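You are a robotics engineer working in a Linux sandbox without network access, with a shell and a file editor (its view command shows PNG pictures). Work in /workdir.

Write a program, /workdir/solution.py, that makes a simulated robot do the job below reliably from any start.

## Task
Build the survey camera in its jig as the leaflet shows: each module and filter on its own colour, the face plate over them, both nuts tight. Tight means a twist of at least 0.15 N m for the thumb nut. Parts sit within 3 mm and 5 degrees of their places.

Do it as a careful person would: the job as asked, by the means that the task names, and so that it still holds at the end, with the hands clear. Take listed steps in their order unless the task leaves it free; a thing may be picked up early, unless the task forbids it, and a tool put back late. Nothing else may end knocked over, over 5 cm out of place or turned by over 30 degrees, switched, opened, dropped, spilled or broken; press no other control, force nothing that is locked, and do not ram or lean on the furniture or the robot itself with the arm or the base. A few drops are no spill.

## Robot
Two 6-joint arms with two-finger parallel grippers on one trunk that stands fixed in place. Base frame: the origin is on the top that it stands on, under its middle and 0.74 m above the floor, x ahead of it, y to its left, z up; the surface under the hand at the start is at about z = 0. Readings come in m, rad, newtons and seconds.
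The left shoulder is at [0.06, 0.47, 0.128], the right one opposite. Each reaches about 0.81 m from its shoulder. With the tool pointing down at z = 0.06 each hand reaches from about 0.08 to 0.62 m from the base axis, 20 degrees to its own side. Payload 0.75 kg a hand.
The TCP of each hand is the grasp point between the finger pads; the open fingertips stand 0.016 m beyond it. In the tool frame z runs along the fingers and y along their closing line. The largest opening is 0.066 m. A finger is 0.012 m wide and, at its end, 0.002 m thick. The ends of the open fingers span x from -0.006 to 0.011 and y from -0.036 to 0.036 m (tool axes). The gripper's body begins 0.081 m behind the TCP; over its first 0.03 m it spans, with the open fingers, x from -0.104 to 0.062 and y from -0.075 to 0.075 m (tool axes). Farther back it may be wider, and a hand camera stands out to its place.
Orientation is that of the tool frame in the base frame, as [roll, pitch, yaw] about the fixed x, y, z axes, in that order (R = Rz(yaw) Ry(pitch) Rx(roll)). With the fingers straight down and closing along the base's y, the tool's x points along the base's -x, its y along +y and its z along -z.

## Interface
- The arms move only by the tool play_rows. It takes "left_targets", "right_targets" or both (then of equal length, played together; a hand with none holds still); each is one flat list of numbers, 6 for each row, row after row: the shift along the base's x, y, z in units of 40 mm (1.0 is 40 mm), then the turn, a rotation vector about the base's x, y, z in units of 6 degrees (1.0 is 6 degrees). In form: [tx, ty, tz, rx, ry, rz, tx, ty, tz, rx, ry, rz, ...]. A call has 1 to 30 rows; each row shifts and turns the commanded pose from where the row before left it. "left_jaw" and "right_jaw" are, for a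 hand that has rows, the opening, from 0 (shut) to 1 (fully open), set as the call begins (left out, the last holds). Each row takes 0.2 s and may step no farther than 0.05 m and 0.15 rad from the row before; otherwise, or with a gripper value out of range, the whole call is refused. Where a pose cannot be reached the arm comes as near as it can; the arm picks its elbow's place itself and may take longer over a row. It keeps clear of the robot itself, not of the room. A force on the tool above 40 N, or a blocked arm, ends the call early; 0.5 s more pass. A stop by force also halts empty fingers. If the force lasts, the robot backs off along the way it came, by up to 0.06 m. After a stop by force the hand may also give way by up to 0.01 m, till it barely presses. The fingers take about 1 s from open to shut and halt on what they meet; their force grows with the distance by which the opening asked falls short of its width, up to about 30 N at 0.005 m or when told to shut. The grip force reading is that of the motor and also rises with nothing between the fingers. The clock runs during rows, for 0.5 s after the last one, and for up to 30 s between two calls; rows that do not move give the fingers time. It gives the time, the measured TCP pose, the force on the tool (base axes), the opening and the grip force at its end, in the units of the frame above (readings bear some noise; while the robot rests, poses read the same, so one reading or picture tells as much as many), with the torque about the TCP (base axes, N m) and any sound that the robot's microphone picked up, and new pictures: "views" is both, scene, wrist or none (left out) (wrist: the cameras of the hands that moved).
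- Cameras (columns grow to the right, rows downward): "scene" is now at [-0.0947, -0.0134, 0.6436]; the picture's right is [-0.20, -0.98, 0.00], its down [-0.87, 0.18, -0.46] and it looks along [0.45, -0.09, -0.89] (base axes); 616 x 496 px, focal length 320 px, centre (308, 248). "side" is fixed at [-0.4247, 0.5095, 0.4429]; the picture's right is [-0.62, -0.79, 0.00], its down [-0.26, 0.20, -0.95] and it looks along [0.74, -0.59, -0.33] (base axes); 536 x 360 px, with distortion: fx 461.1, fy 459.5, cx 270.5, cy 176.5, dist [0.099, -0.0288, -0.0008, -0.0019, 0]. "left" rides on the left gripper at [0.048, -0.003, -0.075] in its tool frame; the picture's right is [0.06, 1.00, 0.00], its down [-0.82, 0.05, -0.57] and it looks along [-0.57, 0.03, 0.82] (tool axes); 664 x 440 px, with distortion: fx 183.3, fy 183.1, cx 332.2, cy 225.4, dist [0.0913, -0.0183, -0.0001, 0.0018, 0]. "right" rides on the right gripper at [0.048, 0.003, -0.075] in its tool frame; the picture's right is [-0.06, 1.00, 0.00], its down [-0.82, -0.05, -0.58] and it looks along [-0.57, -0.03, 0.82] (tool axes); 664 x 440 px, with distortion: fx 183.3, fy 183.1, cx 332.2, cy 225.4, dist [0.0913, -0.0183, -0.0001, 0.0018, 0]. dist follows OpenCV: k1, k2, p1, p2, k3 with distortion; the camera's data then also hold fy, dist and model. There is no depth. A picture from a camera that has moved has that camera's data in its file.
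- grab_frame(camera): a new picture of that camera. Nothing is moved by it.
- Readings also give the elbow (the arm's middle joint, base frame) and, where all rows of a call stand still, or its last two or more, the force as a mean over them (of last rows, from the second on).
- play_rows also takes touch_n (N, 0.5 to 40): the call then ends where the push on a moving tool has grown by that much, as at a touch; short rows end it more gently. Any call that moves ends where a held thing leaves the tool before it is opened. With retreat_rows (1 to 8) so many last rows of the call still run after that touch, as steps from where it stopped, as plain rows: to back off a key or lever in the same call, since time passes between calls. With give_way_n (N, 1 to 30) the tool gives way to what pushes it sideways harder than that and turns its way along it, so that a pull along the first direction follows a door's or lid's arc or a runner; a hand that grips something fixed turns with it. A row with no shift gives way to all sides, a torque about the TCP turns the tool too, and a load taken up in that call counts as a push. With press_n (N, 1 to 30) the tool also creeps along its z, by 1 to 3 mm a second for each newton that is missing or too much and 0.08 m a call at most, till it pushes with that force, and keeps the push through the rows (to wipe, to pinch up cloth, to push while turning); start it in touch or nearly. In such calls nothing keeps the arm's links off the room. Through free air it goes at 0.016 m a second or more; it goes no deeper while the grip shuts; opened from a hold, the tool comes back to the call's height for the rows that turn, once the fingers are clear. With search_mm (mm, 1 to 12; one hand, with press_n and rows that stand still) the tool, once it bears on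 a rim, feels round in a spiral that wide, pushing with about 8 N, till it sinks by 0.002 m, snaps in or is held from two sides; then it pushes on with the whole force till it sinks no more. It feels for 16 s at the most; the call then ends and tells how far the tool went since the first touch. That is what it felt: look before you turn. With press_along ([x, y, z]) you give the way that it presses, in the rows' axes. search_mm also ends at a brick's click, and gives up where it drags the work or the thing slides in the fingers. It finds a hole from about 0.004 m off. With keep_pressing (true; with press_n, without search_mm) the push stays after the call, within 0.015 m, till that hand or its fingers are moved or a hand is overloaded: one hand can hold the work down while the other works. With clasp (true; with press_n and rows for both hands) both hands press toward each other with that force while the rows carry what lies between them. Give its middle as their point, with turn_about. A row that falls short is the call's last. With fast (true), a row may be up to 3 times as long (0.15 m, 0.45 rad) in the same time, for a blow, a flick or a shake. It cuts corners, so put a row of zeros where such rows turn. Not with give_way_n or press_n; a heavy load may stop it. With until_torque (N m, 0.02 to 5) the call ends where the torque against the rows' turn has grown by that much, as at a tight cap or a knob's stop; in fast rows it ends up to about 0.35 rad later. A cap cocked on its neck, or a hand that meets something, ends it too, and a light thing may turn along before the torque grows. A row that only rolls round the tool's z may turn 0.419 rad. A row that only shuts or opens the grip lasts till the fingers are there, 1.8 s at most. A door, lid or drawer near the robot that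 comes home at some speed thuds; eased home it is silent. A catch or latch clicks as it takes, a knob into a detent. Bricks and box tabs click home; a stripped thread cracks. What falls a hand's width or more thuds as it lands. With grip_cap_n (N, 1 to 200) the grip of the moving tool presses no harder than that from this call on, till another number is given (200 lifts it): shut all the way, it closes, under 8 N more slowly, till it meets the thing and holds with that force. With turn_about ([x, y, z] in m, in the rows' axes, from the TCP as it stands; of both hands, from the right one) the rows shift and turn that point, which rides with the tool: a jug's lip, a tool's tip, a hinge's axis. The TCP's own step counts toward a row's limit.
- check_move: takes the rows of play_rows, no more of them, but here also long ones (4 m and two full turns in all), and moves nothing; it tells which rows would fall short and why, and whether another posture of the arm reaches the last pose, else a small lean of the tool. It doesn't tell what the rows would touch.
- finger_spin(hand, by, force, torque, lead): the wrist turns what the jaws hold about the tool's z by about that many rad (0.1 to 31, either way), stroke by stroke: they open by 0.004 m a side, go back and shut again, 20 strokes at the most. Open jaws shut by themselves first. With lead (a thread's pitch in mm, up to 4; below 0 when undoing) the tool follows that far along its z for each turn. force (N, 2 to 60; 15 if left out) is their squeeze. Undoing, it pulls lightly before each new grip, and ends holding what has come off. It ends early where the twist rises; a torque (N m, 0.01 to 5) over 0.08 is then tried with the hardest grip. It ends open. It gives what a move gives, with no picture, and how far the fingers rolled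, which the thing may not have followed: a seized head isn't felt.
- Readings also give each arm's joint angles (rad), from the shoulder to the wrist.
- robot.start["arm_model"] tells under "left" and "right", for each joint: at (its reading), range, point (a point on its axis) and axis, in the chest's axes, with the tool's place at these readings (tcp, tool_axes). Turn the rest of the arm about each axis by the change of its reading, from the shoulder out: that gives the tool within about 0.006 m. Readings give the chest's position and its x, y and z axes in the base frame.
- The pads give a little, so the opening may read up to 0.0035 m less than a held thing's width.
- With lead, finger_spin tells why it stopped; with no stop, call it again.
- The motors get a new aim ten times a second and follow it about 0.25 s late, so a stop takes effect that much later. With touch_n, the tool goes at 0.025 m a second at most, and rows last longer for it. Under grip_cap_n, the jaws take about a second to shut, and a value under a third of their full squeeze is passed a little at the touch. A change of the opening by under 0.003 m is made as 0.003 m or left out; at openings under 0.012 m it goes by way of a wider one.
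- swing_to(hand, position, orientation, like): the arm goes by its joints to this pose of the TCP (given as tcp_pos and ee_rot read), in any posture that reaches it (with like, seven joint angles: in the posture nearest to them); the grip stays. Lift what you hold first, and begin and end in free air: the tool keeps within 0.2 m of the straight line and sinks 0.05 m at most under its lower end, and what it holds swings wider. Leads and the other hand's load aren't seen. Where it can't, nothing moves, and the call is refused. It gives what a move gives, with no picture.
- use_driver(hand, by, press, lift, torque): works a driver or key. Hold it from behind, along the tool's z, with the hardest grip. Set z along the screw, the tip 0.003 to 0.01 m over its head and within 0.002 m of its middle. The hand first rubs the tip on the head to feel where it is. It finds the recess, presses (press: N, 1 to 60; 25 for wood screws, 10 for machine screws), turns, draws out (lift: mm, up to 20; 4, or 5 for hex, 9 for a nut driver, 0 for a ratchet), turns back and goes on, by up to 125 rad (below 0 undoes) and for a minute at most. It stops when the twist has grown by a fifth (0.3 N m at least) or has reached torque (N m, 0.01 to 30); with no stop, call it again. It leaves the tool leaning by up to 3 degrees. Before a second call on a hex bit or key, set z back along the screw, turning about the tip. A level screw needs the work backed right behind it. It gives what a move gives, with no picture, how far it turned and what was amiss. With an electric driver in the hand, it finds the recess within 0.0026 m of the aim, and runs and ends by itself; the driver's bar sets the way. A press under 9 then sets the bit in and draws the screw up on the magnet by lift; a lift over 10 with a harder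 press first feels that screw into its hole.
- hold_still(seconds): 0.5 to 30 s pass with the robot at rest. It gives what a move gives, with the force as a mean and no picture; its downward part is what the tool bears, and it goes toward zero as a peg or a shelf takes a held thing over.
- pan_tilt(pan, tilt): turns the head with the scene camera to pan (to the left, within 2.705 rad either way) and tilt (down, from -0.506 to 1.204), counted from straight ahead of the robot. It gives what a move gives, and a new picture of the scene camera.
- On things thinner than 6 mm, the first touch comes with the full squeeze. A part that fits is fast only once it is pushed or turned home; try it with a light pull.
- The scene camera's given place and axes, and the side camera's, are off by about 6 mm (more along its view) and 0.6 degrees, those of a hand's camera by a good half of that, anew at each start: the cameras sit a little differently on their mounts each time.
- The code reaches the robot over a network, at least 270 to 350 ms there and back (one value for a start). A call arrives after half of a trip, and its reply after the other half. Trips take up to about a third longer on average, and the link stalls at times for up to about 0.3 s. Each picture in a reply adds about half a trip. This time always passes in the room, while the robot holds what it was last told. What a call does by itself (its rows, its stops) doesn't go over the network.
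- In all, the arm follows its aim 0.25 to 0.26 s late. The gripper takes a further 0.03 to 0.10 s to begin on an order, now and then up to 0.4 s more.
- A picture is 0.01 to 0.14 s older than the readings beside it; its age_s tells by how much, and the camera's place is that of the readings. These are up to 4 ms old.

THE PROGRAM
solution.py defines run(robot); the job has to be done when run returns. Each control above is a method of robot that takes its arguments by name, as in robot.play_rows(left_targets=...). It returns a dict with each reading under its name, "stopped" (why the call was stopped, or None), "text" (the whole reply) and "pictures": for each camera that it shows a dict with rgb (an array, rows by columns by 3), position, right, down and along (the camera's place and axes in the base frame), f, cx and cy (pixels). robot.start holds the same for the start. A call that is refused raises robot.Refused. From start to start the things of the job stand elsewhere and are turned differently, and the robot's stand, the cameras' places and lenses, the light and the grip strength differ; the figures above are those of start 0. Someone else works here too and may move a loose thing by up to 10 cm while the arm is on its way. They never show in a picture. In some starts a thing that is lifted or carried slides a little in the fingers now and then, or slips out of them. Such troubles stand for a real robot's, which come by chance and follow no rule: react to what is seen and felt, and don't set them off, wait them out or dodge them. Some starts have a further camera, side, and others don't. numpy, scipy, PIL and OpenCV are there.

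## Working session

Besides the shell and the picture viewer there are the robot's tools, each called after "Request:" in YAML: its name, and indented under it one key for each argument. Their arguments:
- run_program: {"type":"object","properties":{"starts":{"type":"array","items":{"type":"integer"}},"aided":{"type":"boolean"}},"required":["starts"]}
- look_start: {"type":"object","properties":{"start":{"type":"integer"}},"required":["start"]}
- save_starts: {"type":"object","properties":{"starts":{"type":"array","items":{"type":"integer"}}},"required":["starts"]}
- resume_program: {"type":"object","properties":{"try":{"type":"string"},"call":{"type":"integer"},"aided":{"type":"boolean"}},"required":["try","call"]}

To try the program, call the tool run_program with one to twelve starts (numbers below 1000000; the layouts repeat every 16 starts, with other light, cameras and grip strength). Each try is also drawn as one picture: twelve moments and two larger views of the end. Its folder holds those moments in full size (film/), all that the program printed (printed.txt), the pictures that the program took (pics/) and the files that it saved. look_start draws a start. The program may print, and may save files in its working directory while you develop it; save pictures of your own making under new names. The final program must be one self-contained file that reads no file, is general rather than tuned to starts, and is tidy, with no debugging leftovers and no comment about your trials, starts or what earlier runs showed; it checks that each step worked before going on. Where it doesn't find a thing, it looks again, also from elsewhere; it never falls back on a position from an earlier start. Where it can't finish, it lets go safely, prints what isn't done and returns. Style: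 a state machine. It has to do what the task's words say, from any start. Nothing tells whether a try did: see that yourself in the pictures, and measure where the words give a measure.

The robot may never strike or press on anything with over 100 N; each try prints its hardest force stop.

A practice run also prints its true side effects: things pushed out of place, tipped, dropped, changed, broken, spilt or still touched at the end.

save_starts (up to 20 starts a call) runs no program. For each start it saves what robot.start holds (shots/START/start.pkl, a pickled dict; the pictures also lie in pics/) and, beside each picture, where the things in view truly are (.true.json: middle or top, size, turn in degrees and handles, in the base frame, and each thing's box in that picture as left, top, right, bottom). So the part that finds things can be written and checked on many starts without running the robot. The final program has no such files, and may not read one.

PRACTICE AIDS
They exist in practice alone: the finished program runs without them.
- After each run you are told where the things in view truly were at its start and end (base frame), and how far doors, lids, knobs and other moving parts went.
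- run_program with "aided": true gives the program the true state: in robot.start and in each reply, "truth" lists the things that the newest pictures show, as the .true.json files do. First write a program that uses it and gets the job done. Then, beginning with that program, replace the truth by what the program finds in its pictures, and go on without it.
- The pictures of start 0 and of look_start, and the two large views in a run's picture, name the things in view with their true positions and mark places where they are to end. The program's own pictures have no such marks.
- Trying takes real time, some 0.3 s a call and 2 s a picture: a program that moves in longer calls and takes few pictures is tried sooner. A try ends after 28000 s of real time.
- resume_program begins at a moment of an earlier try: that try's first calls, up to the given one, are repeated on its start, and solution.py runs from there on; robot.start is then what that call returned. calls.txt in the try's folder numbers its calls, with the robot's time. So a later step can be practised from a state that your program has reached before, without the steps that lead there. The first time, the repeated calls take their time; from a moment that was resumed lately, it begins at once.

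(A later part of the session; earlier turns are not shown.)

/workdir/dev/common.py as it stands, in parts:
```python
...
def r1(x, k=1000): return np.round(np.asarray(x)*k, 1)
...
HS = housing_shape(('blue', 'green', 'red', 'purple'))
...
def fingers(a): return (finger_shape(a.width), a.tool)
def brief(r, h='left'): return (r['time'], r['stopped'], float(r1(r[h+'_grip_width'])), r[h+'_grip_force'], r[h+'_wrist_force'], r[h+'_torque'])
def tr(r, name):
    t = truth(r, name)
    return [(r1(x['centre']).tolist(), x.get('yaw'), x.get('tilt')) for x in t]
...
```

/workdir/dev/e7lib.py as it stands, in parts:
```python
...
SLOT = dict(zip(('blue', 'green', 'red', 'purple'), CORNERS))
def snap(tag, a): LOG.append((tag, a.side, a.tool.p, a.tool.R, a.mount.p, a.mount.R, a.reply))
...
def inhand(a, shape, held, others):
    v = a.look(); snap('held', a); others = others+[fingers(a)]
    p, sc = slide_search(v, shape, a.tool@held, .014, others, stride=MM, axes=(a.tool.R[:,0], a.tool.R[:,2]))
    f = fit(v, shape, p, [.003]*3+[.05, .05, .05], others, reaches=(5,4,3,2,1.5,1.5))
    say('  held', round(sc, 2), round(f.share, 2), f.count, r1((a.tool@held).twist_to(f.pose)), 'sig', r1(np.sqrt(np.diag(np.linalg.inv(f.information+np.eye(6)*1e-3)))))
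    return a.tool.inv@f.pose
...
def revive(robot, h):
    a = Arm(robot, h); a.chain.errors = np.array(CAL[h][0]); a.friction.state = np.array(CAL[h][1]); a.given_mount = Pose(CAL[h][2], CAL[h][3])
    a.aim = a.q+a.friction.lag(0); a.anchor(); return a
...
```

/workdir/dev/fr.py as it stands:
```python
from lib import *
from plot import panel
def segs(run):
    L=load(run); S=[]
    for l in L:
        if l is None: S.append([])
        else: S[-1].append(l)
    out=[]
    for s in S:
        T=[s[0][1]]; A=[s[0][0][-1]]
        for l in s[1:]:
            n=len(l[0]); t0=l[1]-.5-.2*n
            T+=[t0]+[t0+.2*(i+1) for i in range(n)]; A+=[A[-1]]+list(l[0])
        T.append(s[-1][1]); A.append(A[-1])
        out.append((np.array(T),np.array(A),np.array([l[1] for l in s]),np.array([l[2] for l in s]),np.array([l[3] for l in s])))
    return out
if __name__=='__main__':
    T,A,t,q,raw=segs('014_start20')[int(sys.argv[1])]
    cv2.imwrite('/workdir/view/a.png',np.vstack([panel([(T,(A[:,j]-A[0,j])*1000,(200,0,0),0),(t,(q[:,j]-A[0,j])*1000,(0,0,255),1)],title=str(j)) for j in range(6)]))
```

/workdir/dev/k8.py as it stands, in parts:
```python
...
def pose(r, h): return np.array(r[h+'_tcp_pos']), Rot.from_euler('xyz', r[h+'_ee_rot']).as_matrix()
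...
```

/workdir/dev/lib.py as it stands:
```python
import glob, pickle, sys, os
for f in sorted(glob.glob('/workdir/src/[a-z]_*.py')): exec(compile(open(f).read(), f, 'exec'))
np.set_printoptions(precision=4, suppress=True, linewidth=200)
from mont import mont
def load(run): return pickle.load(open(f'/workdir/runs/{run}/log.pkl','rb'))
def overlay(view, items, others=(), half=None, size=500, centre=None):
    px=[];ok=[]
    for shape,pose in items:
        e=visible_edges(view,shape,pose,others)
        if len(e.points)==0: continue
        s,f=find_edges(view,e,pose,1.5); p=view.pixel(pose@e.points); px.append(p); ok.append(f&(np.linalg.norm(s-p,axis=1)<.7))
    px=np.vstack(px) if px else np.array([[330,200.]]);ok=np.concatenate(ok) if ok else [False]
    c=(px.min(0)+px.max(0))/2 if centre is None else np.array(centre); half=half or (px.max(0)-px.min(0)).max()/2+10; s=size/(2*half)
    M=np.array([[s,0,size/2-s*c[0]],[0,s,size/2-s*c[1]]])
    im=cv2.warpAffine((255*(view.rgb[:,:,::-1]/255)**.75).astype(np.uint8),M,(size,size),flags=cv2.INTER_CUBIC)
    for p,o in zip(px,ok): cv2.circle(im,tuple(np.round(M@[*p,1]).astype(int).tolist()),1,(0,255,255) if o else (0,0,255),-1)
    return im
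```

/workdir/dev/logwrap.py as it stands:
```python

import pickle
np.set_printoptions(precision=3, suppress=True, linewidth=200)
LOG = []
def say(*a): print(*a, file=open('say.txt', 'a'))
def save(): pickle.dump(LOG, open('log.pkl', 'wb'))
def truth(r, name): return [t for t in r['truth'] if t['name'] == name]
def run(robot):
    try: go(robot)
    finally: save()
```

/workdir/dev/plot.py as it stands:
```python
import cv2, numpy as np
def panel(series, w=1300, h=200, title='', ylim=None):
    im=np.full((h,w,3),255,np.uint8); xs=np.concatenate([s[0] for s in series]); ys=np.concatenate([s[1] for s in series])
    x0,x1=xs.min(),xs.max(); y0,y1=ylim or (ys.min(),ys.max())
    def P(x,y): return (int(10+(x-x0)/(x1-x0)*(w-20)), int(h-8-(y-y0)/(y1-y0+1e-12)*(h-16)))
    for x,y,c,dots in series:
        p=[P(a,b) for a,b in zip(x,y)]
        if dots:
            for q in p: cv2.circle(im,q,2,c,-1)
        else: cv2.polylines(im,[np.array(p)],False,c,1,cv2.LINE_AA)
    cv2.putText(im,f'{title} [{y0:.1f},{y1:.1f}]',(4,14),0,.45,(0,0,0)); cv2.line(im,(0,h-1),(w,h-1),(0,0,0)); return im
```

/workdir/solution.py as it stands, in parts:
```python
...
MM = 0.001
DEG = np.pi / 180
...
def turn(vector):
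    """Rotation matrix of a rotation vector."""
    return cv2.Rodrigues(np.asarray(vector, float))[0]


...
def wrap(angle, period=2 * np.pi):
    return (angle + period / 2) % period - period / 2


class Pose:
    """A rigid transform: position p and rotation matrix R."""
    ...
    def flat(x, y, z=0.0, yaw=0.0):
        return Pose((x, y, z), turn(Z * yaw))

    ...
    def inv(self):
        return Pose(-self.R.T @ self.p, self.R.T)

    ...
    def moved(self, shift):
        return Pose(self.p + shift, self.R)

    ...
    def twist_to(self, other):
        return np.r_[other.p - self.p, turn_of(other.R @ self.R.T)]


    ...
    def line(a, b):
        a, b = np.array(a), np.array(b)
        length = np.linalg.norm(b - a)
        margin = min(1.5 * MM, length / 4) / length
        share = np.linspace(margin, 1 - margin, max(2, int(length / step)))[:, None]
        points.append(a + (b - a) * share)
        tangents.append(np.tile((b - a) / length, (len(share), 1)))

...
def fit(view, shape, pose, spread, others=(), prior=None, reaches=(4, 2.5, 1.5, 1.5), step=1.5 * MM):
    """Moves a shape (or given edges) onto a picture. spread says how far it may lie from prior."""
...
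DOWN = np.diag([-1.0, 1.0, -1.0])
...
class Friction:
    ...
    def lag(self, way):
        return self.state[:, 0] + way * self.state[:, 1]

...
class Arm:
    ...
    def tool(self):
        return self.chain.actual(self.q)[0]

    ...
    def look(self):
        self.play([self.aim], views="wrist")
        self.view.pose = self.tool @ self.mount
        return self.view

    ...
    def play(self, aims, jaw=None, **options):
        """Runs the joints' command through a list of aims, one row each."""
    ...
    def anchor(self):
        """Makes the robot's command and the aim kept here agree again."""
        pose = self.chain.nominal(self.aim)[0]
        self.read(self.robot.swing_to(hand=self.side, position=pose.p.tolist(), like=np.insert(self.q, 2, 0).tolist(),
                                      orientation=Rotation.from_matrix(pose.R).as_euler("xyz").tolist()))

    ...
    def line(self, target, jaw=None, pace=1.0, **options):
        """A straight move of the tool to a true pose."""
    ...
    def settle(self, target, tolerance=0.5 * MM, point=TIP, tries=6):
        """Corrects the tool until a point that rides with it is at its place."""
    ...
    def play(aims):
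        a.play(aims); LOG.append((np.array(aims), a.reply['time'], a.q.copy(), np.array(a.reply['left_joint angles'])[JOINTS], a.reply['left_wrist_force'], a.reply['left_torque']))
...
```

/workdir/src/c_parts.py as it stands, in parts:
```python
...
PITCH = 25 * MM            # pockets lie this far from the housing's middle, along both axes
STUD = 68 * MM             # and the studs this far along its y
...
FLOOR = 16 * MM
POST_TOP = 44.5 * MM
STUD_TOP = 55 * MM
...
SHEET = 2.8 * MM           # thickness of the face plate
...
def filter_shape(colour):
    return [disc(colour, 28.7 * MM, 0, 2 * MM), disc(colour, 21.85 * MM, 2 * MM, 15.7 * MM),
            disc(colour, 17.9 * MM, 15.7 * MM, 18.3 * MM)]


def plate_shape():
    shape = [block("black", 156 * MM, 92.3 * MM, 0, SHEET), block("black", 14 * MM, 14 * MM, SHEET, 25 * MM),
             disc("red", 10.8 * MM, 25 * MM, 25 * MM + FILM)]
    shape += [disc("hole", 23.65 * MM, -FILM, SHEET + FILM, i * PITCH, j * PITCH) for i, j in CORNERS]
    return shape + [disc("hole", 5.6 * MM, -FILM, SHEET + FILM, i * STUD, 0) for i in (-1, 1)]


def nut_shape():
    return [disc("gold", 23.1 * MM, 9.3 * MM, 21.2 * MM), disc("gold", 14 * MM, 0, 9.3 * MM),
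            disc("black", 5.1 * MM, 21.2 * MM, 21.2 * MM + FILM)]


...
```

```bash
cd /workdir && python3 -c "
import json
for t in json.load(open('shots/0/pics/000_scene.true.json'))['things']: print(t)
" | cut -c1-300; ls runs/*/pics | head -5; ls runs/002_start1/pics runs/003_start1/pics | head -50; cat runs/012_start20/calls.txt | sed -n '248,300p' | cut -c1-150
```

```text
{'name': 'blue camera module', 'centre': [0.323, 0.183, 0.02], 'size': [0.03, 0.03, 0.039], 'yaw': -180.0, 'tilt': 0, 'foot_top_z': [0.0, 0.039], 'box': [179, 225, 196, 244]}
{'name': 'blue lens filter', 'centre': [0.164, -0.367, 0.009], 'size': [0.029, 0.029, 0.018], 'yaw': 87.0, 'tilt': 0, 'foot_top_z': [0.0, 0.019], 'box': [434, 252, 448, 265]}
{'name': 'green camera module', 'centre': [0.38, 0.078, 0.02], 'size': [0.03, 0.03, 0.039], 'yaw': 115.0, 'tilt': 0, 'foot_top_z': [0.0, 0.039], 'box': [222, 198, 241, 218]}
{'name': 'green lens filter', 'centre': [0.39, -0.016, 0.009], 'size': [0.029, 0.029, 0.018], 'yaw': 14.0, 'tilt': 0, 'foot_top_z': [0.0, 0.019], 'box': [265, 194, 277, 206]}
{'name': 'red camera module', 'centre': [0.4, 0.196, 0.02], 'size': [0.03, 0.03, 0.039], 'yaw': -83.0, 'tilt': 0, 'foot_top_z': [0.0, 0.039], 'box': [172, 199, 190, 217]}
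{'name': 'red lens filter', 'centre': [0.222, -0.235, 0.009], 'size': [0.029, 0.029, 0.018], 'yaw': -7.0, 'tilt': 0, 'foot_top_z': [0.0, 0.019], 'box': [369, 239, 382, 252]}
{'name': 'purple camera module', 'centre': [0.3, 0.337, 0.02], 'size': [0.03, 0.03, 0.039], 'yaw': 11.0, 'tilt': 0, 'foot_top_z': [0.0, 0.039], 'box': [105, 244, 126, 265]}
{'name': 'purple lens filter', 'centre': [0.394, -0.322, 0.009], 'size': [0.029, 0.029, 0.018], 'yaw': 44.0, 'tilt': 0, 'foot_top_z': [0.0, 0.019], 'box': [384, 175, 396, 187]}
{'name': 'face plate', 'centre': [0.329, -0.47, 0.013], 'size': [0.156, 0.092, 0.025], 'yaw': 75.0, 'tilt': 0, 'foot_top_z': [0.0, 0.025], 'box': [421, 179, 489, 212]}
{'name': 'thumb nut', 'centre': [0.134, 0.025, 0.011], 'size': [0.024, 0.024, 0.022], 'yaw': -76.0, 'tilt': 0, 'foot_top_z': [0.0, 0.022], 'box': [260, 294, 273, 307]}
{'name': 'thumb nut', 'centre': [0.236, 0.261, 0.011], 'size': [0.024, 0.024, 0.022], 'yaw': -54.0, 'tilt': 0, 'foot_top_z': [0.0, 0.022], 'box': [143, 268, 157, 281]}
{'name': 'camera housing', 'centre': [0.288, -0.08, 0.032], 'size': [0.154, 0.1, 0.047], 'yaw': -90.0, 'tilt': 0, 'foot_top_z': [0.008, 0.055], 'box': [270, 205, 338, 252]}
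{'name': 'leaflet', 'centre': [0.567, -0.019, 0.133], 'size': [0.42, 0.193, 0.265], 'yaw': -88.0, 'tilt': 0, 'foot_top_z': [0.0, 0.265], 'box': [139, 24, 348, 190]}
runs/002_start1/pics:
000_left.json
000_left.png
000_right.json
000_right.png
runs/002_start1/pics:
000_left.json
000_left.png
000_right.json
000_right.png
000_scene.json
000_scene.png
000_side.json
000_side.png

runs/003_start1/pics:
000_left.json
000_left.png
000_right.json
000_right.png
000_scene.json
000_scene.png
000_side.json
000_side.png
001_left.json
001_left.png
001_scene.json
001_scene.png
002_left.json
002_left.png
003_left.json
003_left.png
004_left.json
004_left.png
005_left.json
005_left.png
007_left.json
007_left.png
009_left.json
009_left.png
011_left.json
011_left.png
013_left.json
013_left.png
015_left.json
015_left.png
017_left.json
017_left.png
018_left.json
018_left.png
023_right.json
023_right.png
024_right.json
024_right.png
026_right.json
248 518.6 s play_rows
249 520.2 s play_rows
250 522.9 s play_rows
251 524.0 s play_rows
252 527.6 s play_rows
253 529.5 s play_rows
254 530.5 s play_rows
255 532.7 s play_rows
256 534.5 s play_rows
257 536.4 s play_rows
258 538.2 s play_rows
259 540.0 s play_rows
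260 541.1 s play_rows
261 543.5 s play_rows
262 544.5 s play_rows
263 572.8 s finger_spin
264 573.1 s grab_frame
265 575.6 s play_rows
266 576.7 s swing_to
267 577.7 s play_rows
268 583.9 s play_rows
269 585.9 s play_rows
270 586.9 s play_rows
271 589.1 s play_rows
272 591.0 s play_rows
273 592.9 s play_rows
274 594.7 s play_rows
275 596.5 s play_rows
276 598.1 s play_rows
277 600.7 s play_rows
278 601.7 s play_rows
279 604.8 s play_rows
280 606.6 s play_rows
281 607.7 s play_rows
282 610.1 s play_rows
283 612.0 s play_rows
284 613.8 s play_rows
285 614.8 s play_rows
286 617.4 s play_rows
287 618.4 s play_rows
288 677.1 s finger_spin
289 677.5 s grab_frame
290 729.4 s finger_spin
291 729.7 s grab_frame
292 803.2 s finger_spin
293 803.5 s grab_frame
294 841.5 s finger_spin
295 841.8 s grab_frame
296 844.1 s play_rows
297 845.3 s swing_to
298 846.3 s play_rows
```

View /workdir/runs/012_start20/film.png

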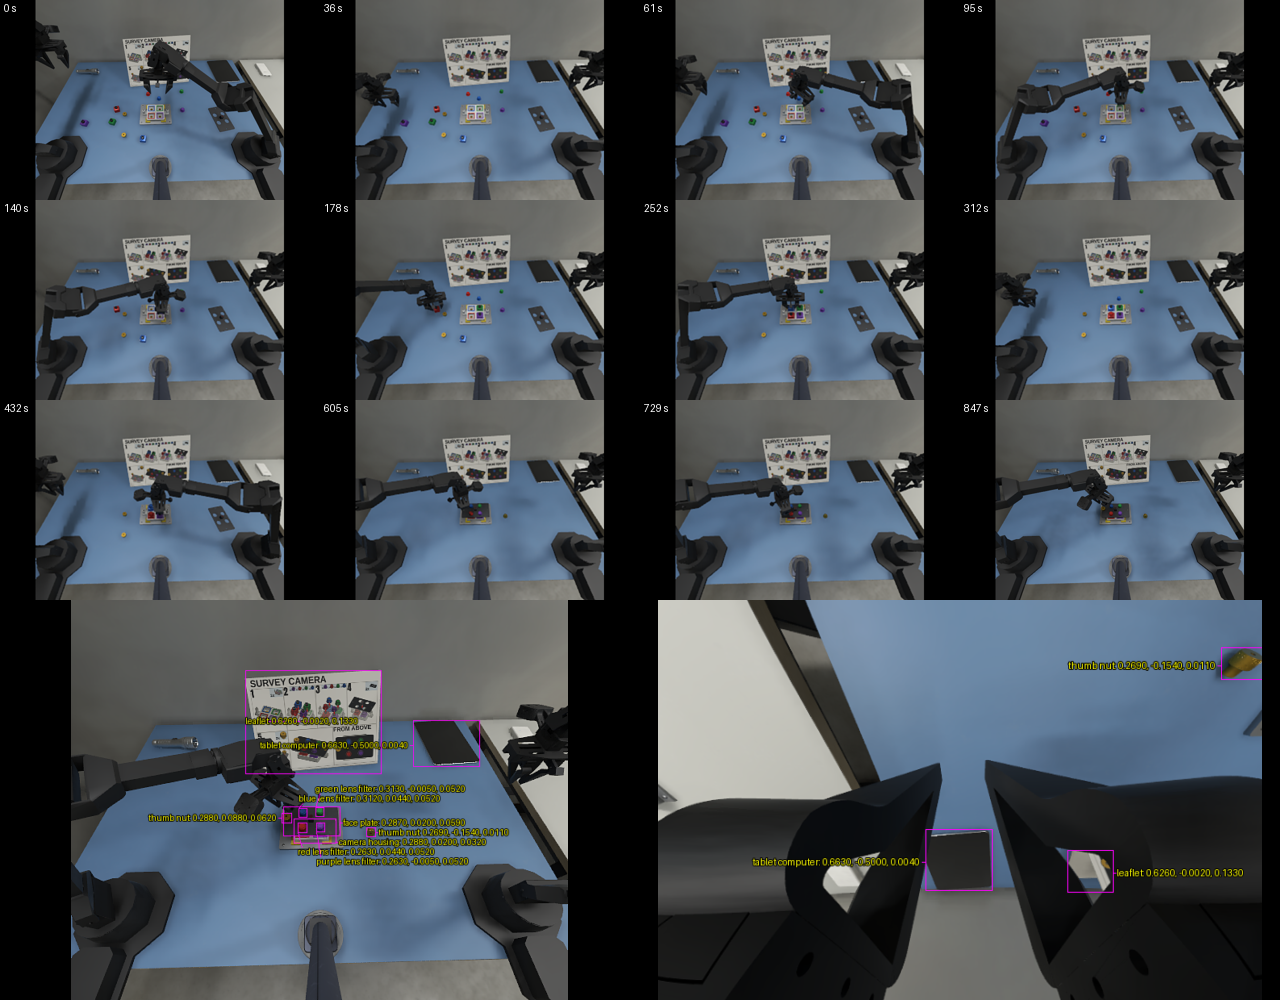

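```bash
cd /workdir && sed -i 's/^POST_TOP = 44.5 \* MM/POST_TOP = 45.3 * MM/' src/c_parts.py && cat > dev/e10.py <<'EOF'
def nut(r): return [t for t in tr(r, 'thumb nut') if t[0][0] > 200], tr(r, 'camera housing')
def roll(a, by, rate=.4, **o):
    n = int(np.ceil(abs(by)/rate)); return a.play([a.aim+np.eye(6)[5]*by*(k+1)/n for k in range(n)], **o)
def extra(r): return [x for x in r['text'].split('\n') if not x.startswith(('left_', 'right_', 'chest', 'head', 'time'))]
def go(robot):
    a = revive(robot, 'left'); shape = nut_shape(); H = Pose.flat(.288, .02); S = np.array([.288, -.048, .055])
    built = [(HS, H)]+[(filter_shape(c), (H@Pose.flat(i*PITCH, j*PITCH, .0425))) for c, (i, j) in SLOT.items()]
    plate = [plate_shape(), Pose.flat(.288, .0205, POST_TOP, 90*DEG)]
    held = inhand(a, shape, Pose((.0005, 0, .019), DOWN.T), []); say(held.p, nut(a.reply))
    held = Pose(held.p, DOWN.T)
    def over(z, hp=None): R = turn(Z*wrap(a.tool.yaw-np.pi))@DOWN; return Pose(S+(0, 0, z)-R@(held.p if hp is None else hp), R)
    N = [Pose(S)]
    def see(tag, N0=None):
        v = a.look(); snap(tag, a); N0 = N0 or N[0]
        f = fit(v, plate[0], plate[1], [.002]*3+[.004, .004, .01], built+[fingers(a), (shape, N0)])
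        g = fit(v, shape, N0, [.002]*3+[.01, .01, .01], built+[fingers(a), (plate[0], f.pose)])
        st = f.pose@(-X*STUD)
        say(tag, 'plate', round(f.share, 2), f.count, r1(st-S), 'nut', round(g.share, 2), g.count, 'rel', r1(g.pose.p-st), 'inhand', r1((a.tool.inv@g.pose).p), nut(a.reply), brief(a.reply), r1(a.aim-a.q))
        return st, g.pose
    roll(a, 2.85-a.aim[5]); a.line(over(.012)); st, _ = see('above', a.tool@held); S[:2] = st[:2]
    a.line(over(.004)); a.settle(over(.004), .4*MM, held.p, 5); see('hover', a.tool@held)
    fs = (a.friction.state.copy(), a.friction.spread.copy())
    a.line(over(-.003), pace=.15); a.friction.state, a.friction.spread = fs; see('down', a.tool@held)
    roll(a, -2.85, .3); see('half', a.tool@held); roll(a, -2.85, .3); st, N[0] = see('full', a.tool@held)
    hp = np.array([.001, 0, .020])
    for k in range(9):
        a.aim = a.q+a.friction.lag(0)
        a.play([a.aim]*1, jaw=.032); a.anchor(); roll(a, 2.85-a.aim[5]); st, N[0] = see('open%d' % k)
        S[:2] = N[0].p[:2]; z = N[0].p[2]-S[2]
        a.settle(over(z, hp), .8*MM, hp, 3); say('   settled', r1(over(z, hp).twist_to(a.tool)))
        a.play([a.aim]*1, jaw=0); say('   closed', brief(a.reply))
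        slow = N[0].p[2]-st[2]-SHEET < 1.3*MM
        ok = roll(a, -5.7, .08 if slow else .4, until_torque=.25); say('   rolled', slow, a.q[5], brief(a.reply), extra(a.reply))
        st, N[0] = see('end%d' % k)
        if not ok: break
    say(a.reply['text'])
    if not ok:
        a.anchor()
        for k in range(12):
            roll(a, -.02); say('  more', round(a.q[5], 3), brief(a.reply), r1(a.aim-a.q), extra(a.reply))
        see('last')
    a.play([a.aim]*1, jaw=.036); a.aim = a.q+a.friction.lag(0); a.anchor(); a.line(a.tool.moved(Z*.04)); see('up')
EOF
cat src/[a-e]_*.py dev/logwrap.py dev/common.py dev/e7lib.py dev/e10.py > solution.py && python3 -m py_compile solution.py
```

```text
(no output)
```

Request:
resume_program:
  try: "012_start20"
  call: 254
  aided: true

```text
start 20: the program ran to its end; ended at 731 s after 108 calls; force stops 0; side effects: none; picture: runs/016_start20/film.png
truly, at the start (base frame, m): blue camera module middle [0.136, 0.086, 0.02], turned -6.0 degrees; blue lens filter middle [0.402, -0.002, 0.009], turned 34.0 degrees; green camera module middle [0.237, 0.265, 0.02], turned -104.0 degrees; green lens filter middle [0.458, -0.156, 0.009], turned 167.0 degrees; red camera module middle [0.321, 0.255, 0.02], turned 106.0 degrees; red lens filter middle [0.441, 0.071, 0.009], turned -166.0 degrees; purple camera module middle [0.233, 0.421, 0.02], turned -101.0 degrees; purple lens filter middle [0.311, -0.143, 0.009], turned 89.0 degrees; face plate middle [0.253, -0.362, 0.013], turned 11.0 degrees; thumb nut middle [0.284, 0.202, 0.011], turned 61.0 degrees; thumb nut middle [0.158, 0.188, 0.011], turned 167.0 degrees; camera housing middle [0.288, 0.02, 0.032], turned -90.0 degrees; leaflet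 middle [0.626, -0.002, 0.133], turned -84.0 degrees; torch middle [0.663, 0.54, 0.022], turned -94.0 degrees
truly, at the end (base frame, m): blue lens filter middle [0.317, 0.045, 0.061], turned 41.0 degrees; green lens filter middle [0.314, -0.006, 0.057], turned 164.0 degrees; red lens filter middle [0.267, 0.048, 0.06], turned -169.0 degrees; purple lens filter middle [0.263, -0.002, 0.056], turned 123.0 degrees; face plate middle [0.29, 0.021, 0.065], turned 86.0 degrees; thumb nut middle [0.285, -0.047, 0.061], turned 173.0 degrees; thumb nut middle [0.158, 0.188, 0.011], turned 167.0 degrees; camera housing middle [0.291, 0.022, 0.038], turned -95.0 degrees; leaflet middle [0.626, -0.002, 0.133], turned -84.0 degrees; tablet computer middle [0.663, -0.5, 0.004], turned -86.0 degrees
```

```bash
cd /workdir; cat runs/016_start20/say.txt | cut -c1-420
```

```text
  held 0.94 1.0 41 [ 0.2 -0.4 -0.5 18.8  2.5 -0.1] sig [    0.1     0.1     0.1   232.9   715.1 31613.4]
[0.   0.   0.02] ([([290.0, -47.0, 79.0], 51.0, 0)], [([288.0, 20.0, 32.0], -90.0, 0)])
above plate 0.82 162 [-0.2  1.2 -9.6] nut 0.93 37 rel [ 2.6 -0.2 20.4] inhand [ 0.2 -0.1 19.2] ([([291.0, -46.0, 76.0], -142.0, 0)], [([288.0, 20.0, 32.0], -90.0, 0)]) (538.3, None, 22.8, 33.1, [1.9, -6.3, 3.9], [0.3, 0.12, 0.04]) [ -1.3 -13.   -3.2   0.5  -2.4  -3.4]
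hover plate 0.82 155 [-0.5  0.2 -9.9] nut 0.8 33 rel [-0.4 -0.3 10.1] inhand [ 0.8  0.1 19.7] ([([288.0, -46.0, 66.0], -140.0, 7)], [([288.0, 21.0, 32.0], -90.0, 0)]) (550.6, None, 22.8, 32.8, [0.4, -1.6, -1.1], [0.06, -0.1, 0.01]) [ -2.1 -16.5 -16.3   1.6   6.4  -4. ]
down plate 0.81 169 [ 0.1 -0.7 -9.7] nut 1.0 42 rel [-0.  -1.6  9.5] inhand [ 1.1 -0.  19.4] ([([288.0, -48.0, 65.0], -139.0, 0)], [([288.0, 20.0, 32.0], -90.0, 0)]) (554.1, None, 22.8, 33.8, [-5.0, 12.1, -0.8], [-0.29, -0.11, 0.0]) [ -1.9 -16.   -0.6  -0.1  -2.3  -4.2]
half plate 0.88 138 [ 0.5 -0.5 -9.7] nut 0.93 39 rel [-0.8  0.1  8.7] inhand [ 1.  -0.  19.6] ([([288.0, -48.0, 64.0], 59.0, 0)], [([288.0, 20.0, 32.0], -90.0, 0)]) (558.3, None, 22.8, 32.9, [-3.0, 8.0, -0.2], [-0.39, -0.03, 0.07]) [ -1.4 -13.2  -7.6  -0.5   4.3  -3.3]
full plate 0.84 117 [ 0.3 -0.2 -9.6] nut 0.98 40 rel [ 0.5 -1.4  8.9] inhand [ 1.3  0.1 18.9] ([([289.0, -48.0, 64.0], -105.0, 0)], [([288.0, 20.0, 32.0], -90.0, 0)]) (562.6, None, 22.8, 33.1, [-4.7, 7.2, 1.2], [-0.05, -0.13, 0.07]) [ -0.9 -17.3  -1.2  -1.   -3.1  -0.6]
open0 plate 0.84 211 [ 0.3 -0.3 -9.6] nut 0.95 55 rel [-0.  -1.5  8.5] inhand [ 0.7  0.2 20.4] ([([289.0, -48.0, 64.0], -105.0, 0)], [([288.0, 20.0, 32.0], -90.0, 0)]) (570.2, None, 32.6, 0.1, [2.9, -8.0, 4.3], [0.28, 0.15, -0.01]) [ -0.6 -16.   -5.8  -0.3   0.8   2. ]
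   settled [ 0.3 -0.2  0.4 -4.5  3.9 -0. ]
   closed (571.8, None, 22.4, 32.6, [-6.8, 14.1, -1.2], [-0.33, -0.09, 0.02])
   rolled False -2.8354559727508653 (575.6, None, 22.4, 32.9, [3.6, -10.4, 7.1], [0.33, 0.12, 0.07]) ["left joints allow a turn about the tool's z of: [0.175, -5.76]"]
end0 plate 0.85 118 [-0.2  1.6 -9.6] nut 0.98 40 rel [ 0.7 -1.4  8.3] inhand [ 0.7 -0.1 19.8] ([([289.0, -48.0, 63.0], -68.0, 0)], [([288.0, 20.0, 32.0], -90.0, 0)]) (576.7, None, 22.4, 33.2, [4.4, -11.9, 7.1], [0.31, 0.17, -0.01]) [ -0.5 -17.2  -6.3  -1.1   1.9  -6.1]
open1 plate 0.82 207 [-0.   1.6 -9.5] nut 0.93 51 rel [-0.  -1.4  7.7] inhand [ 0.8  1.1 19.9] ([([288.0, -48.0, 63.0], -68.0, 0)], [([288.0, 20.0, 32.0], -90.0, 0)]) (584.3, None, 32.3, 0.0, [0.7, -3.3, 1.5], [0.13, -0.01, -0.01]) [  0.1 -16.2 -10.3   2.2   2.9   3.8]
   settled [ 0.7 -1.3  1.8 -6.  -0.3 -0. ]
   closed (591.5, None, 22.1, 33.0, [-1.4, 2.4, 2.6], [0.05, 0.09, 0.01])
   rolled False -2.839677337635574 (595.4, None, 22.1, 32.6, [-3.5, 7.5, 1.1], [0.09, -0.06, 0.0]) ["left joints allow a turn about the tool's z of: [0.175, -5.76]"]
end1 plate 0.83 107 [-1.1  1.9 -9.6] nut 1.0 41 rel [ 0.4 -1.2  7.4] inhand [ 0.   0.  20.1] ([([288.0, -47.0, 63.0], -35.0, 0)], [([288.0, 21.0, 32.0], -90.0, 0)]) (596.4, None, 22.1, 32.8, [0.9, -2.0, 0.2], [0.33, 0.14, 0.05]) [  0.3 -15.2  -5.9  -1.8   2.9  -0.8]
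open2 plate 0.8 179 [-0.9  1.7 -9.7] nut 0.86 49 rel [-0.1 -1.5  7.3] inhand [ 2.4  0.1 17.2] ([([288.0, -47.0, 63.0], -35.0, 0)], [([288.0, 21.0, 32.0], -90.0, 0)]) (604.0, None, 32.3, 0.1, [-1.7, 5.2, -0.7], [-0.02, 0.02, -0.02]) [  0.4 -17.5  -8.4   1.4  -0.9  -0.2]
   settled [ 0.5  0.7 -1.8  1.9  4.5  0. ]
   closed (611.1, None, 22.4, 33.1, [5.1, -11.4, 4.6], [0.3, 0.26, -0.01])
   rolled False -2.8391969656819005 (615.0, None, 22.4, 32.8, [1.6, -2.5, 0.1], [0.25, 0.18, 0.09]) ["left joints allow a turn about the tool's z of: [0.175, -5.76]"]
end2 plate 0.88 121 [ 1.  1. -7.] nut 1.0 41 rel [ 0.6 -1.2  6.7] inhand [ 2.   0.3 18.2] ([([289.0, -47.0, 65.0], -2.0, 1)], [([289.0, 20.0, 33.0], -90.0, 1)]) (616.1, None, 22.4, 32.6, [-1.0, 1.3, 0.2], [0.28, -0.07, 0.06]) [  1.  -21.9   0.9   1.8  -8.1  -5.2]
open3 plate 0.86 216 [ 1.2  1.2 -9.9] nut 0.9 53 rel [-0.4 -1.7  6.6] inhand [ 1.8 -0.1 22.5] ([([289.0, -48.0, 62.0], -2.0, 0)], [([289.0, 20.0, 32.0], -90.0, 0)]) (623.6, None, 32.3, 0.0, [-0.1, 0.3, 0.5], [0.13, 0.05, -0.05]) [  0.5 -20.   -2.1   0.5  -4.1   1.1]
   settled [ 0.4  0.4  0.2  2.4 -2.3 -0. ]
   closed (627.1, None, 22.4, 32.9, [0.2, -0.8, 3.2], [0.21, -0.01, -0.01])
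   rolled False -2.8383348280668166 (631.0, None, 22.4, 33.3, [-2.9, 8.8, 0.3], [-0.11, 0.02, 0.02]) ["left joints allow a turn about the tool's z of: [0.175, -5.76]"]
end3 plate 0.83 107 [-0.1  1.8 -8.7] nut 1.0 41 rel [ 0.3 -1.3  6.1] inhand [ 1.4  0.1 19.9] ([([288.0, -48.0, 62.0], 31.0, 1)], [([288.0, 20.0, 32.0], -90.0, 1)]) (632.1, None, 22.4, 32.6, [-3.5, 7.6, 0.3], [0.0, 0.03, 0.06]) [  0.3 -20.1  -3.5   0.8  -7.1  -8.7]
open4 plate 0.83 205 [-0.1  1.5 -9.5] nut 0.83 49 rel [-0.1 -1.6  5.4] inhand [ 1.5 -0.4 20.4] ([([288.0, -48.0, 61.0], 31.0, 0)], [([288.0, 20.0, 32.0], -90.0, 0)]) (639.5, None, 32.6, 0.2, [5.0, -9.3, 2.2], [0.18, 0.15, -0.01]) [  0.7 -19.7  -9.7   0.2   2.8   3. ]
   settled [-0.4  0.3  0.4  4.3  0.9  0. ]
   closed (641.1, None, 22.4, 33.1, [0.5, -1.1, 1.0], [0.04, -0.06, -0.03])
   rolled False -2.8339524960399713 (645.0, None, 22.4, 32.9, [-2.8, 4.7, -0.6], [-0.31, -0.02, 0.03]) ["left joints allow a turn about the tool's z of: [0.175, -5.76]"]
end4 plate 0.87 115 [-0.7  1.5 -9.7] nut 1.0 40 rel [ 0.6 -1.3  5.2] inhand [ 1.7  0.  19.6] ([([288.0, -48.0, 60.0], 64.0, 0)], [([288.0, 20.0, 32.0], -90.0, 0)]) (646.0, None, 22.4, 32.8, [3.3, -7.6, 1.1], [0.25, -0.18, 0.04]) [ -0.1 -19.9 -13.4   0.    5.3  -6.3]
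open5 plate 0.85 202 [-0.7  1.5 -9.6] nut 0.97 57 rel [ 0.1 -1.7  5. ] inhand [ 2.2 -0.3 19.2] ([([288.0, -48.0, 60.0], 64.0, 0)], [([288.0, 20.0, 32.0], -90.0, 0)]) (653.5, None, 32.6, 0.0, [0.2, 0.7, -0.9], [-0.09, -0.01, 0.0]) [  0.9 -18.5 -10.    1.7   0.2   3.8]
   settled [-0.7 -0.7  1.3 -1.1  0.4 -0. ]
   closed (660.9, None, 22.8, 33.0, [4.0, -9.2, 4.7], [0.35, 0.01, 0.05])
   rolled False -2.849843675937258 (666.0, None, 8.2, 32.8, [8.4, -15.5, 4.2], [-0.1, -0.08, -0.01]) ["left joints allow a turn about the tool's z of: [0.175, -5.76]"]
end5 plate 0.18 18 [ 1.8  0.7 -9.8] nut 0.24 5 rel [-1.1 -1.2  5.9] inhand [-11.6  -0.4  30. ] ([([285.0, -44.0, 70.0], -173.0, 5)], [([287.0, 22.0, 37.0], -90.0, 5)]) (667.0, None, 7.8, 32.6, [7.3, -11.3, 2.9], [-0.46, -0.09, -0.04]) [  6.  -12.1  10.8   4.8  32.9  -0.8]
open6 plate 0.13 26 [  1.9  -0.4 -11. ] nut 0.0 0 rel [-1.2 -0.1  7.1] inhand [-9.5  8.1 30.5] ([([264.0, -60.0, 65.0], 148.0, 7)], [([311.0, -9.0, 39.0], -129.0, 7)]) (674.8, None, 32.0, 0.2, [6.0, -11.8, 5.3], [0.26, 0.16, -0.01]) [  3.3 -19.8  -7.1   5.   -0.3   1.2]
   settled [  0.7  -2.5   6.7 -19.8  -6.6   0. ]
   closed (682.0, None, 0.0, 25.5, [2.1, 5.6, 1.5], [-0.33, -0.26, -0.1])
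   rolled False -2.8336368294309078 (685.9, None, 0.0, 26.0, [-7.3, 18.0, -1.2], [-0.32, -0.08, 0.03]) ["left joints allow a turn about the tool's z of: [0.175, -5.76]"]
end6 plate 0.11 12 [ -0.3   2.8 -12.6] nut 0.0 0 rel [ 0.3 -2.8  8.7] inhand [ 3.   0.7 21.7] ([([259.0, -56.0, 65.0], 146.0, 7)], [([307.0, -7.0, 38.0], -132.0, 7)]) (686.9, None, 0.0, 25.4, [-8.1, 18.5, -2.6], [-0.31, -0.14, 0.04]) [  0.1 -12.9   2.8  -0.2  -7.8  -4.3]
open7 plate 0.36 79 [-2.1  2.3 -5.9] nut 0.88 50 rel [ 0.7 -1.4  1.4] inhand [ 4.1 -1.8 19.5] ([([287.0, -48.0, 61.0], -178.0, 5)], [([289.0, 22.0, 38.0], -91.0, 5)]) (699.1, None, 32.0, 0.0, [-4.7, 11.8, -2.6], [-0.34, -0.11, -0.04]) [ -0.5 -12.3  -7.4  -3.8   0.8   6.8]
   settled [-1.   0.4 -0.9  4.2  2.9  0. ]
   closed (706.3, None, 22.4, 32.9, [-7.3, 19.7, -0.6], [-0.36, -0.04, -0.03])
   rolled True 2.413087942884899 (709.5, 'stopped in row 7 (left hand): the torque grew by the amount asked; the commanded pose is now the measured one', 22.1, 33.2, [5.8, -11.1, 3.7], [0.35, 0.08, -0.08]) ["left joints allow a turn about the tool's z of: [5.411, -0.524]", 'stopped in row 7 (left hand): the torque grew by the amount asked; the commanded pose is now the measured one']
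end7 plate 0.13 20 [  1.    5.1 -14.5] nut 0.87 34 rel [-3.1 -4.8 10.1] inhand [ 0.4  0.1 18.1] ([([285.0, -48.0, 61.0], 179.0, 4)], [([291.0, 22.0, 38.0], -94.0, 4)]) (710.5, None, 22.1, 33.4, [4.8, -11.4, 3.1], [0.38, 0.12, -0.07]) [ -0.3 -14.7  -3.4   1.7   2.5  -5.7]
time: 710.5
left_tcp_pos: [0.2821, -0.0546, 0.0673]
left_ee_rot: [-3.1, 0.011, -1.908]
left_wrist_force: [4.8, -11.4, 3.1]
left_mean force: [4.4, -11.9, 3.28]
left_torque: [0.38, 0.12, -0.07]
left_grip_width: 0.0221
left_grip_force: 33.4
left_joint angles: [1.183, 0.859, 0.0, 0.754, -0.037, 1.51, 2.417]
left_elbow: [0.1602, 0.2239, 0.2791]
right_tcp_pos: [0.2948, -0.4754, 0.2116]
right_ee_rot: [-3.081, 0.031, -3.1]
right_wrist_force: [0.5, -0.1, 0.1]
right_mean force: [-0.04, 0.38, 0.02]
right_torque: [0.01, 0.0, 0.0]
right_grip_width: 0.0241
right_grip_force: 0.0
right_joint angles: [0.03, -0.431, 0.0, 2.051, -0.061, 1.491, -0.009]
right_elbow: [-0.011, -0.472, 0.4251]
left joints allow a turn about the tool's z of: [5.411, -0.524]
chest position: [-0.0001, 0.0001, 0.1281]
chest axes: [[1.0, 0.0, 0.0], [0.0, 1.0, 0.0], [0.0, 0.0, 1.0]]
head pan, tilt: [-0.023, 0.941]
  more 2.413 (712.9, None, 22.1, 33.0, [7.2, -17.5, 9.8], [0.34, 0.15, 0.36]) [ -0.4 -13.8  -5.7   1.7   4.4 -20.8] ["left joints allow a turn about the tool's z of: [5.411, -0.524]"]
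  more 2.399 (713.9, None, 22.1, 32.9, [-6.7, 16.9, -1.0], [-0.41, 0.0, 0.32]) [ -0.3 -13.5  -5.8   1.1   4.9 -27.2] ["left joints allow a turn about the tool's z of: [5.411, -0.698]"]
  more 2.378 (714.9, None, 22.1, 32.9, [-5.8, 14.4, 0.0], [-0.4, -0.07, 0.4]) [ -0.4 -13.7  -5.9   1.2   4.3 -26.3] ["left joints allow a turn about the tool's z of: [5.411, -0.698]"]
  more 2.364 (715.9, None, 22.1, 33.1, [-0.1, -3.8, 2.9], [-0.17, 0.0, 0.39]) [ -0.1 -11.8  -9.4   0.4   8.2 -31.6] ["left joints allow a turn about the tool's z of: [5.236, -0.698]"]
  more 2.343 (717.0, None, 22.4, 33.2, [-2.8, 7.4, -0.3], [-0.3, 0.0, 0.37]) [ -0.6 -12.   -8.9   1.2   7.1 -31.4] ["left joints allow a turn about the tool's z of: [5.236, -0.698]"]
  more 2.326 (718.0, None, 22.4, 33.1, [-3.6, 6.5, -0.5], [-0.27, 0.0, 0.39]) [ -0.7 -12.7  -7.7   1.5   5.7 -34.5] ["left joints allow a turn about the tool's z of: [5.236, -0.698]"]
  more 2.309 (719.1, None, 22.1, 32.8, [-1.0, 1.0, 2.3], [-0.06, 0.1, 0.43]) [ -0.7 -13.1  -7.    1.1   5.9 -37.2] ["left joints allow a turn about the tool's z of: [5.236, -0.698]"]
  more 2.286 (720.1, None, 22.4, 33.4, [4.0, -10.5, 4.3], [0.3, 0.19, 0.43]) [ -1.2 -13.3  -7.    1.5   5.3 -33.9] ["left joints allow a turn about the tool's z of: [5.236, -0.698]"]
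  more 2.266 (721.1, None, 22.4, 32.8, [-5.1, 10.2, -0.2], [-0.19, -0.01, 0.39]) [ -1.2 -12.7  -7.6   1.2   5.8 -33.6] ["left joints allow a turn about the tool's z of: [5.236, -0.698]"]
  more 2.245 (722.2, None, 22.4, 33.4, [-4.9, 9.8, 0.6], [-0.12, -0.01, 0.37]) [ -1.6 -13.1  -7.    1.4   6.5 -33.4] ["left joints allow a turn about the tool's z of: [5.236, -0.698]"]
  more 2.224 (723.2, None, 22.4, 32.9, [-5.8, 15.7, -1.0], [-0.33, -0.08, 0.33]) [ -1.8 -13.   -6.8   1.5   6.5 -32.3] ["left joints allow a turn about the tool's z of: [5.236, -0.873]"]
  more 2.203 (724.4, None, 22.4, 33.6, [-2.9, 6.3, -1.1], [-0.13, 0.08, 0.38]) [ -1.9 -13.6  -5.7   1.5   4.4 -31.3] ["left joints allow a turn about the tool's z of: [5.236, -0.873]"]
last plate 0.14 22 [  3.5   4.2 -10.7] nut 0.85 34 rel [-5.9 -3.8  7.1] inhand [-0.2 -0.3 17.2] ([([285.0, -47.0, 61.0], 173.0, 5)], [([291.0, 22.0, 38.0], -95.0, 5)]) (725.4, None, 22.4, 32.5, [-2.6, 5.7, -0.4], [-0.26, 0.13, 0.28]) [ -1.8 -13.6  -5.8   1.    4.1 -24.5]
up plate 0.16 33 [ 2.3  2.1 -8. ] nut 0.78 42 rel [-4.7 -2.4  6.1] inhand [ 1.5 -3.7 43.8] ([([285.0, -47.0, 61.0], 173.0, 5)], [([291.0, 22.0, 38.0], -95.0, 5)]) (731.2, None, 36.4, 0.0, [-1.6, 6.8, -4.3], [-0.35, -0.07, 0.0]) [ -0.7 -24.8 -21.8   2.1   9.1  -3.6]
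```

View /workdir/runs/016_start20/film.png

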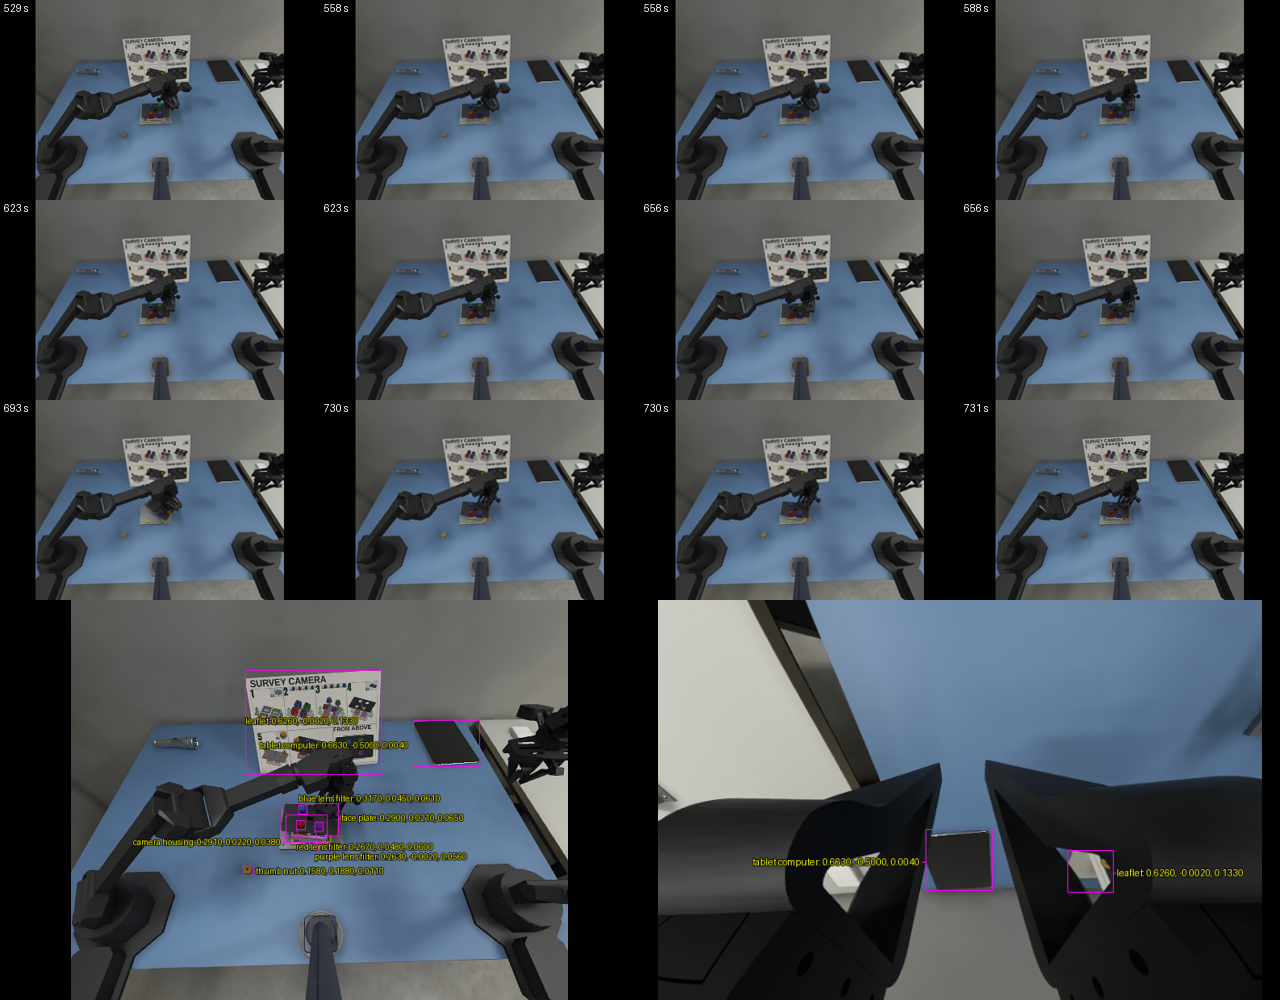

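```bash
cd /workdir/dev && cat > fr2.py <<'EOF'
from fr import *
T,A,t,q,raw=segs('015_start20')[int(sys.argv[1])]
cv2.imwrite('/workdir/view/a.png',np.vstack([panel([(T,(A[:,j]-A[0,j])*1000,(200,0,0),0),(t,(q[:,j]-A[0,j])*1000,(0,0,255),1)],title=str(j)) for j in range(6)]))
EOF
python3 fr2.py 1
```

```text
(no output)
```

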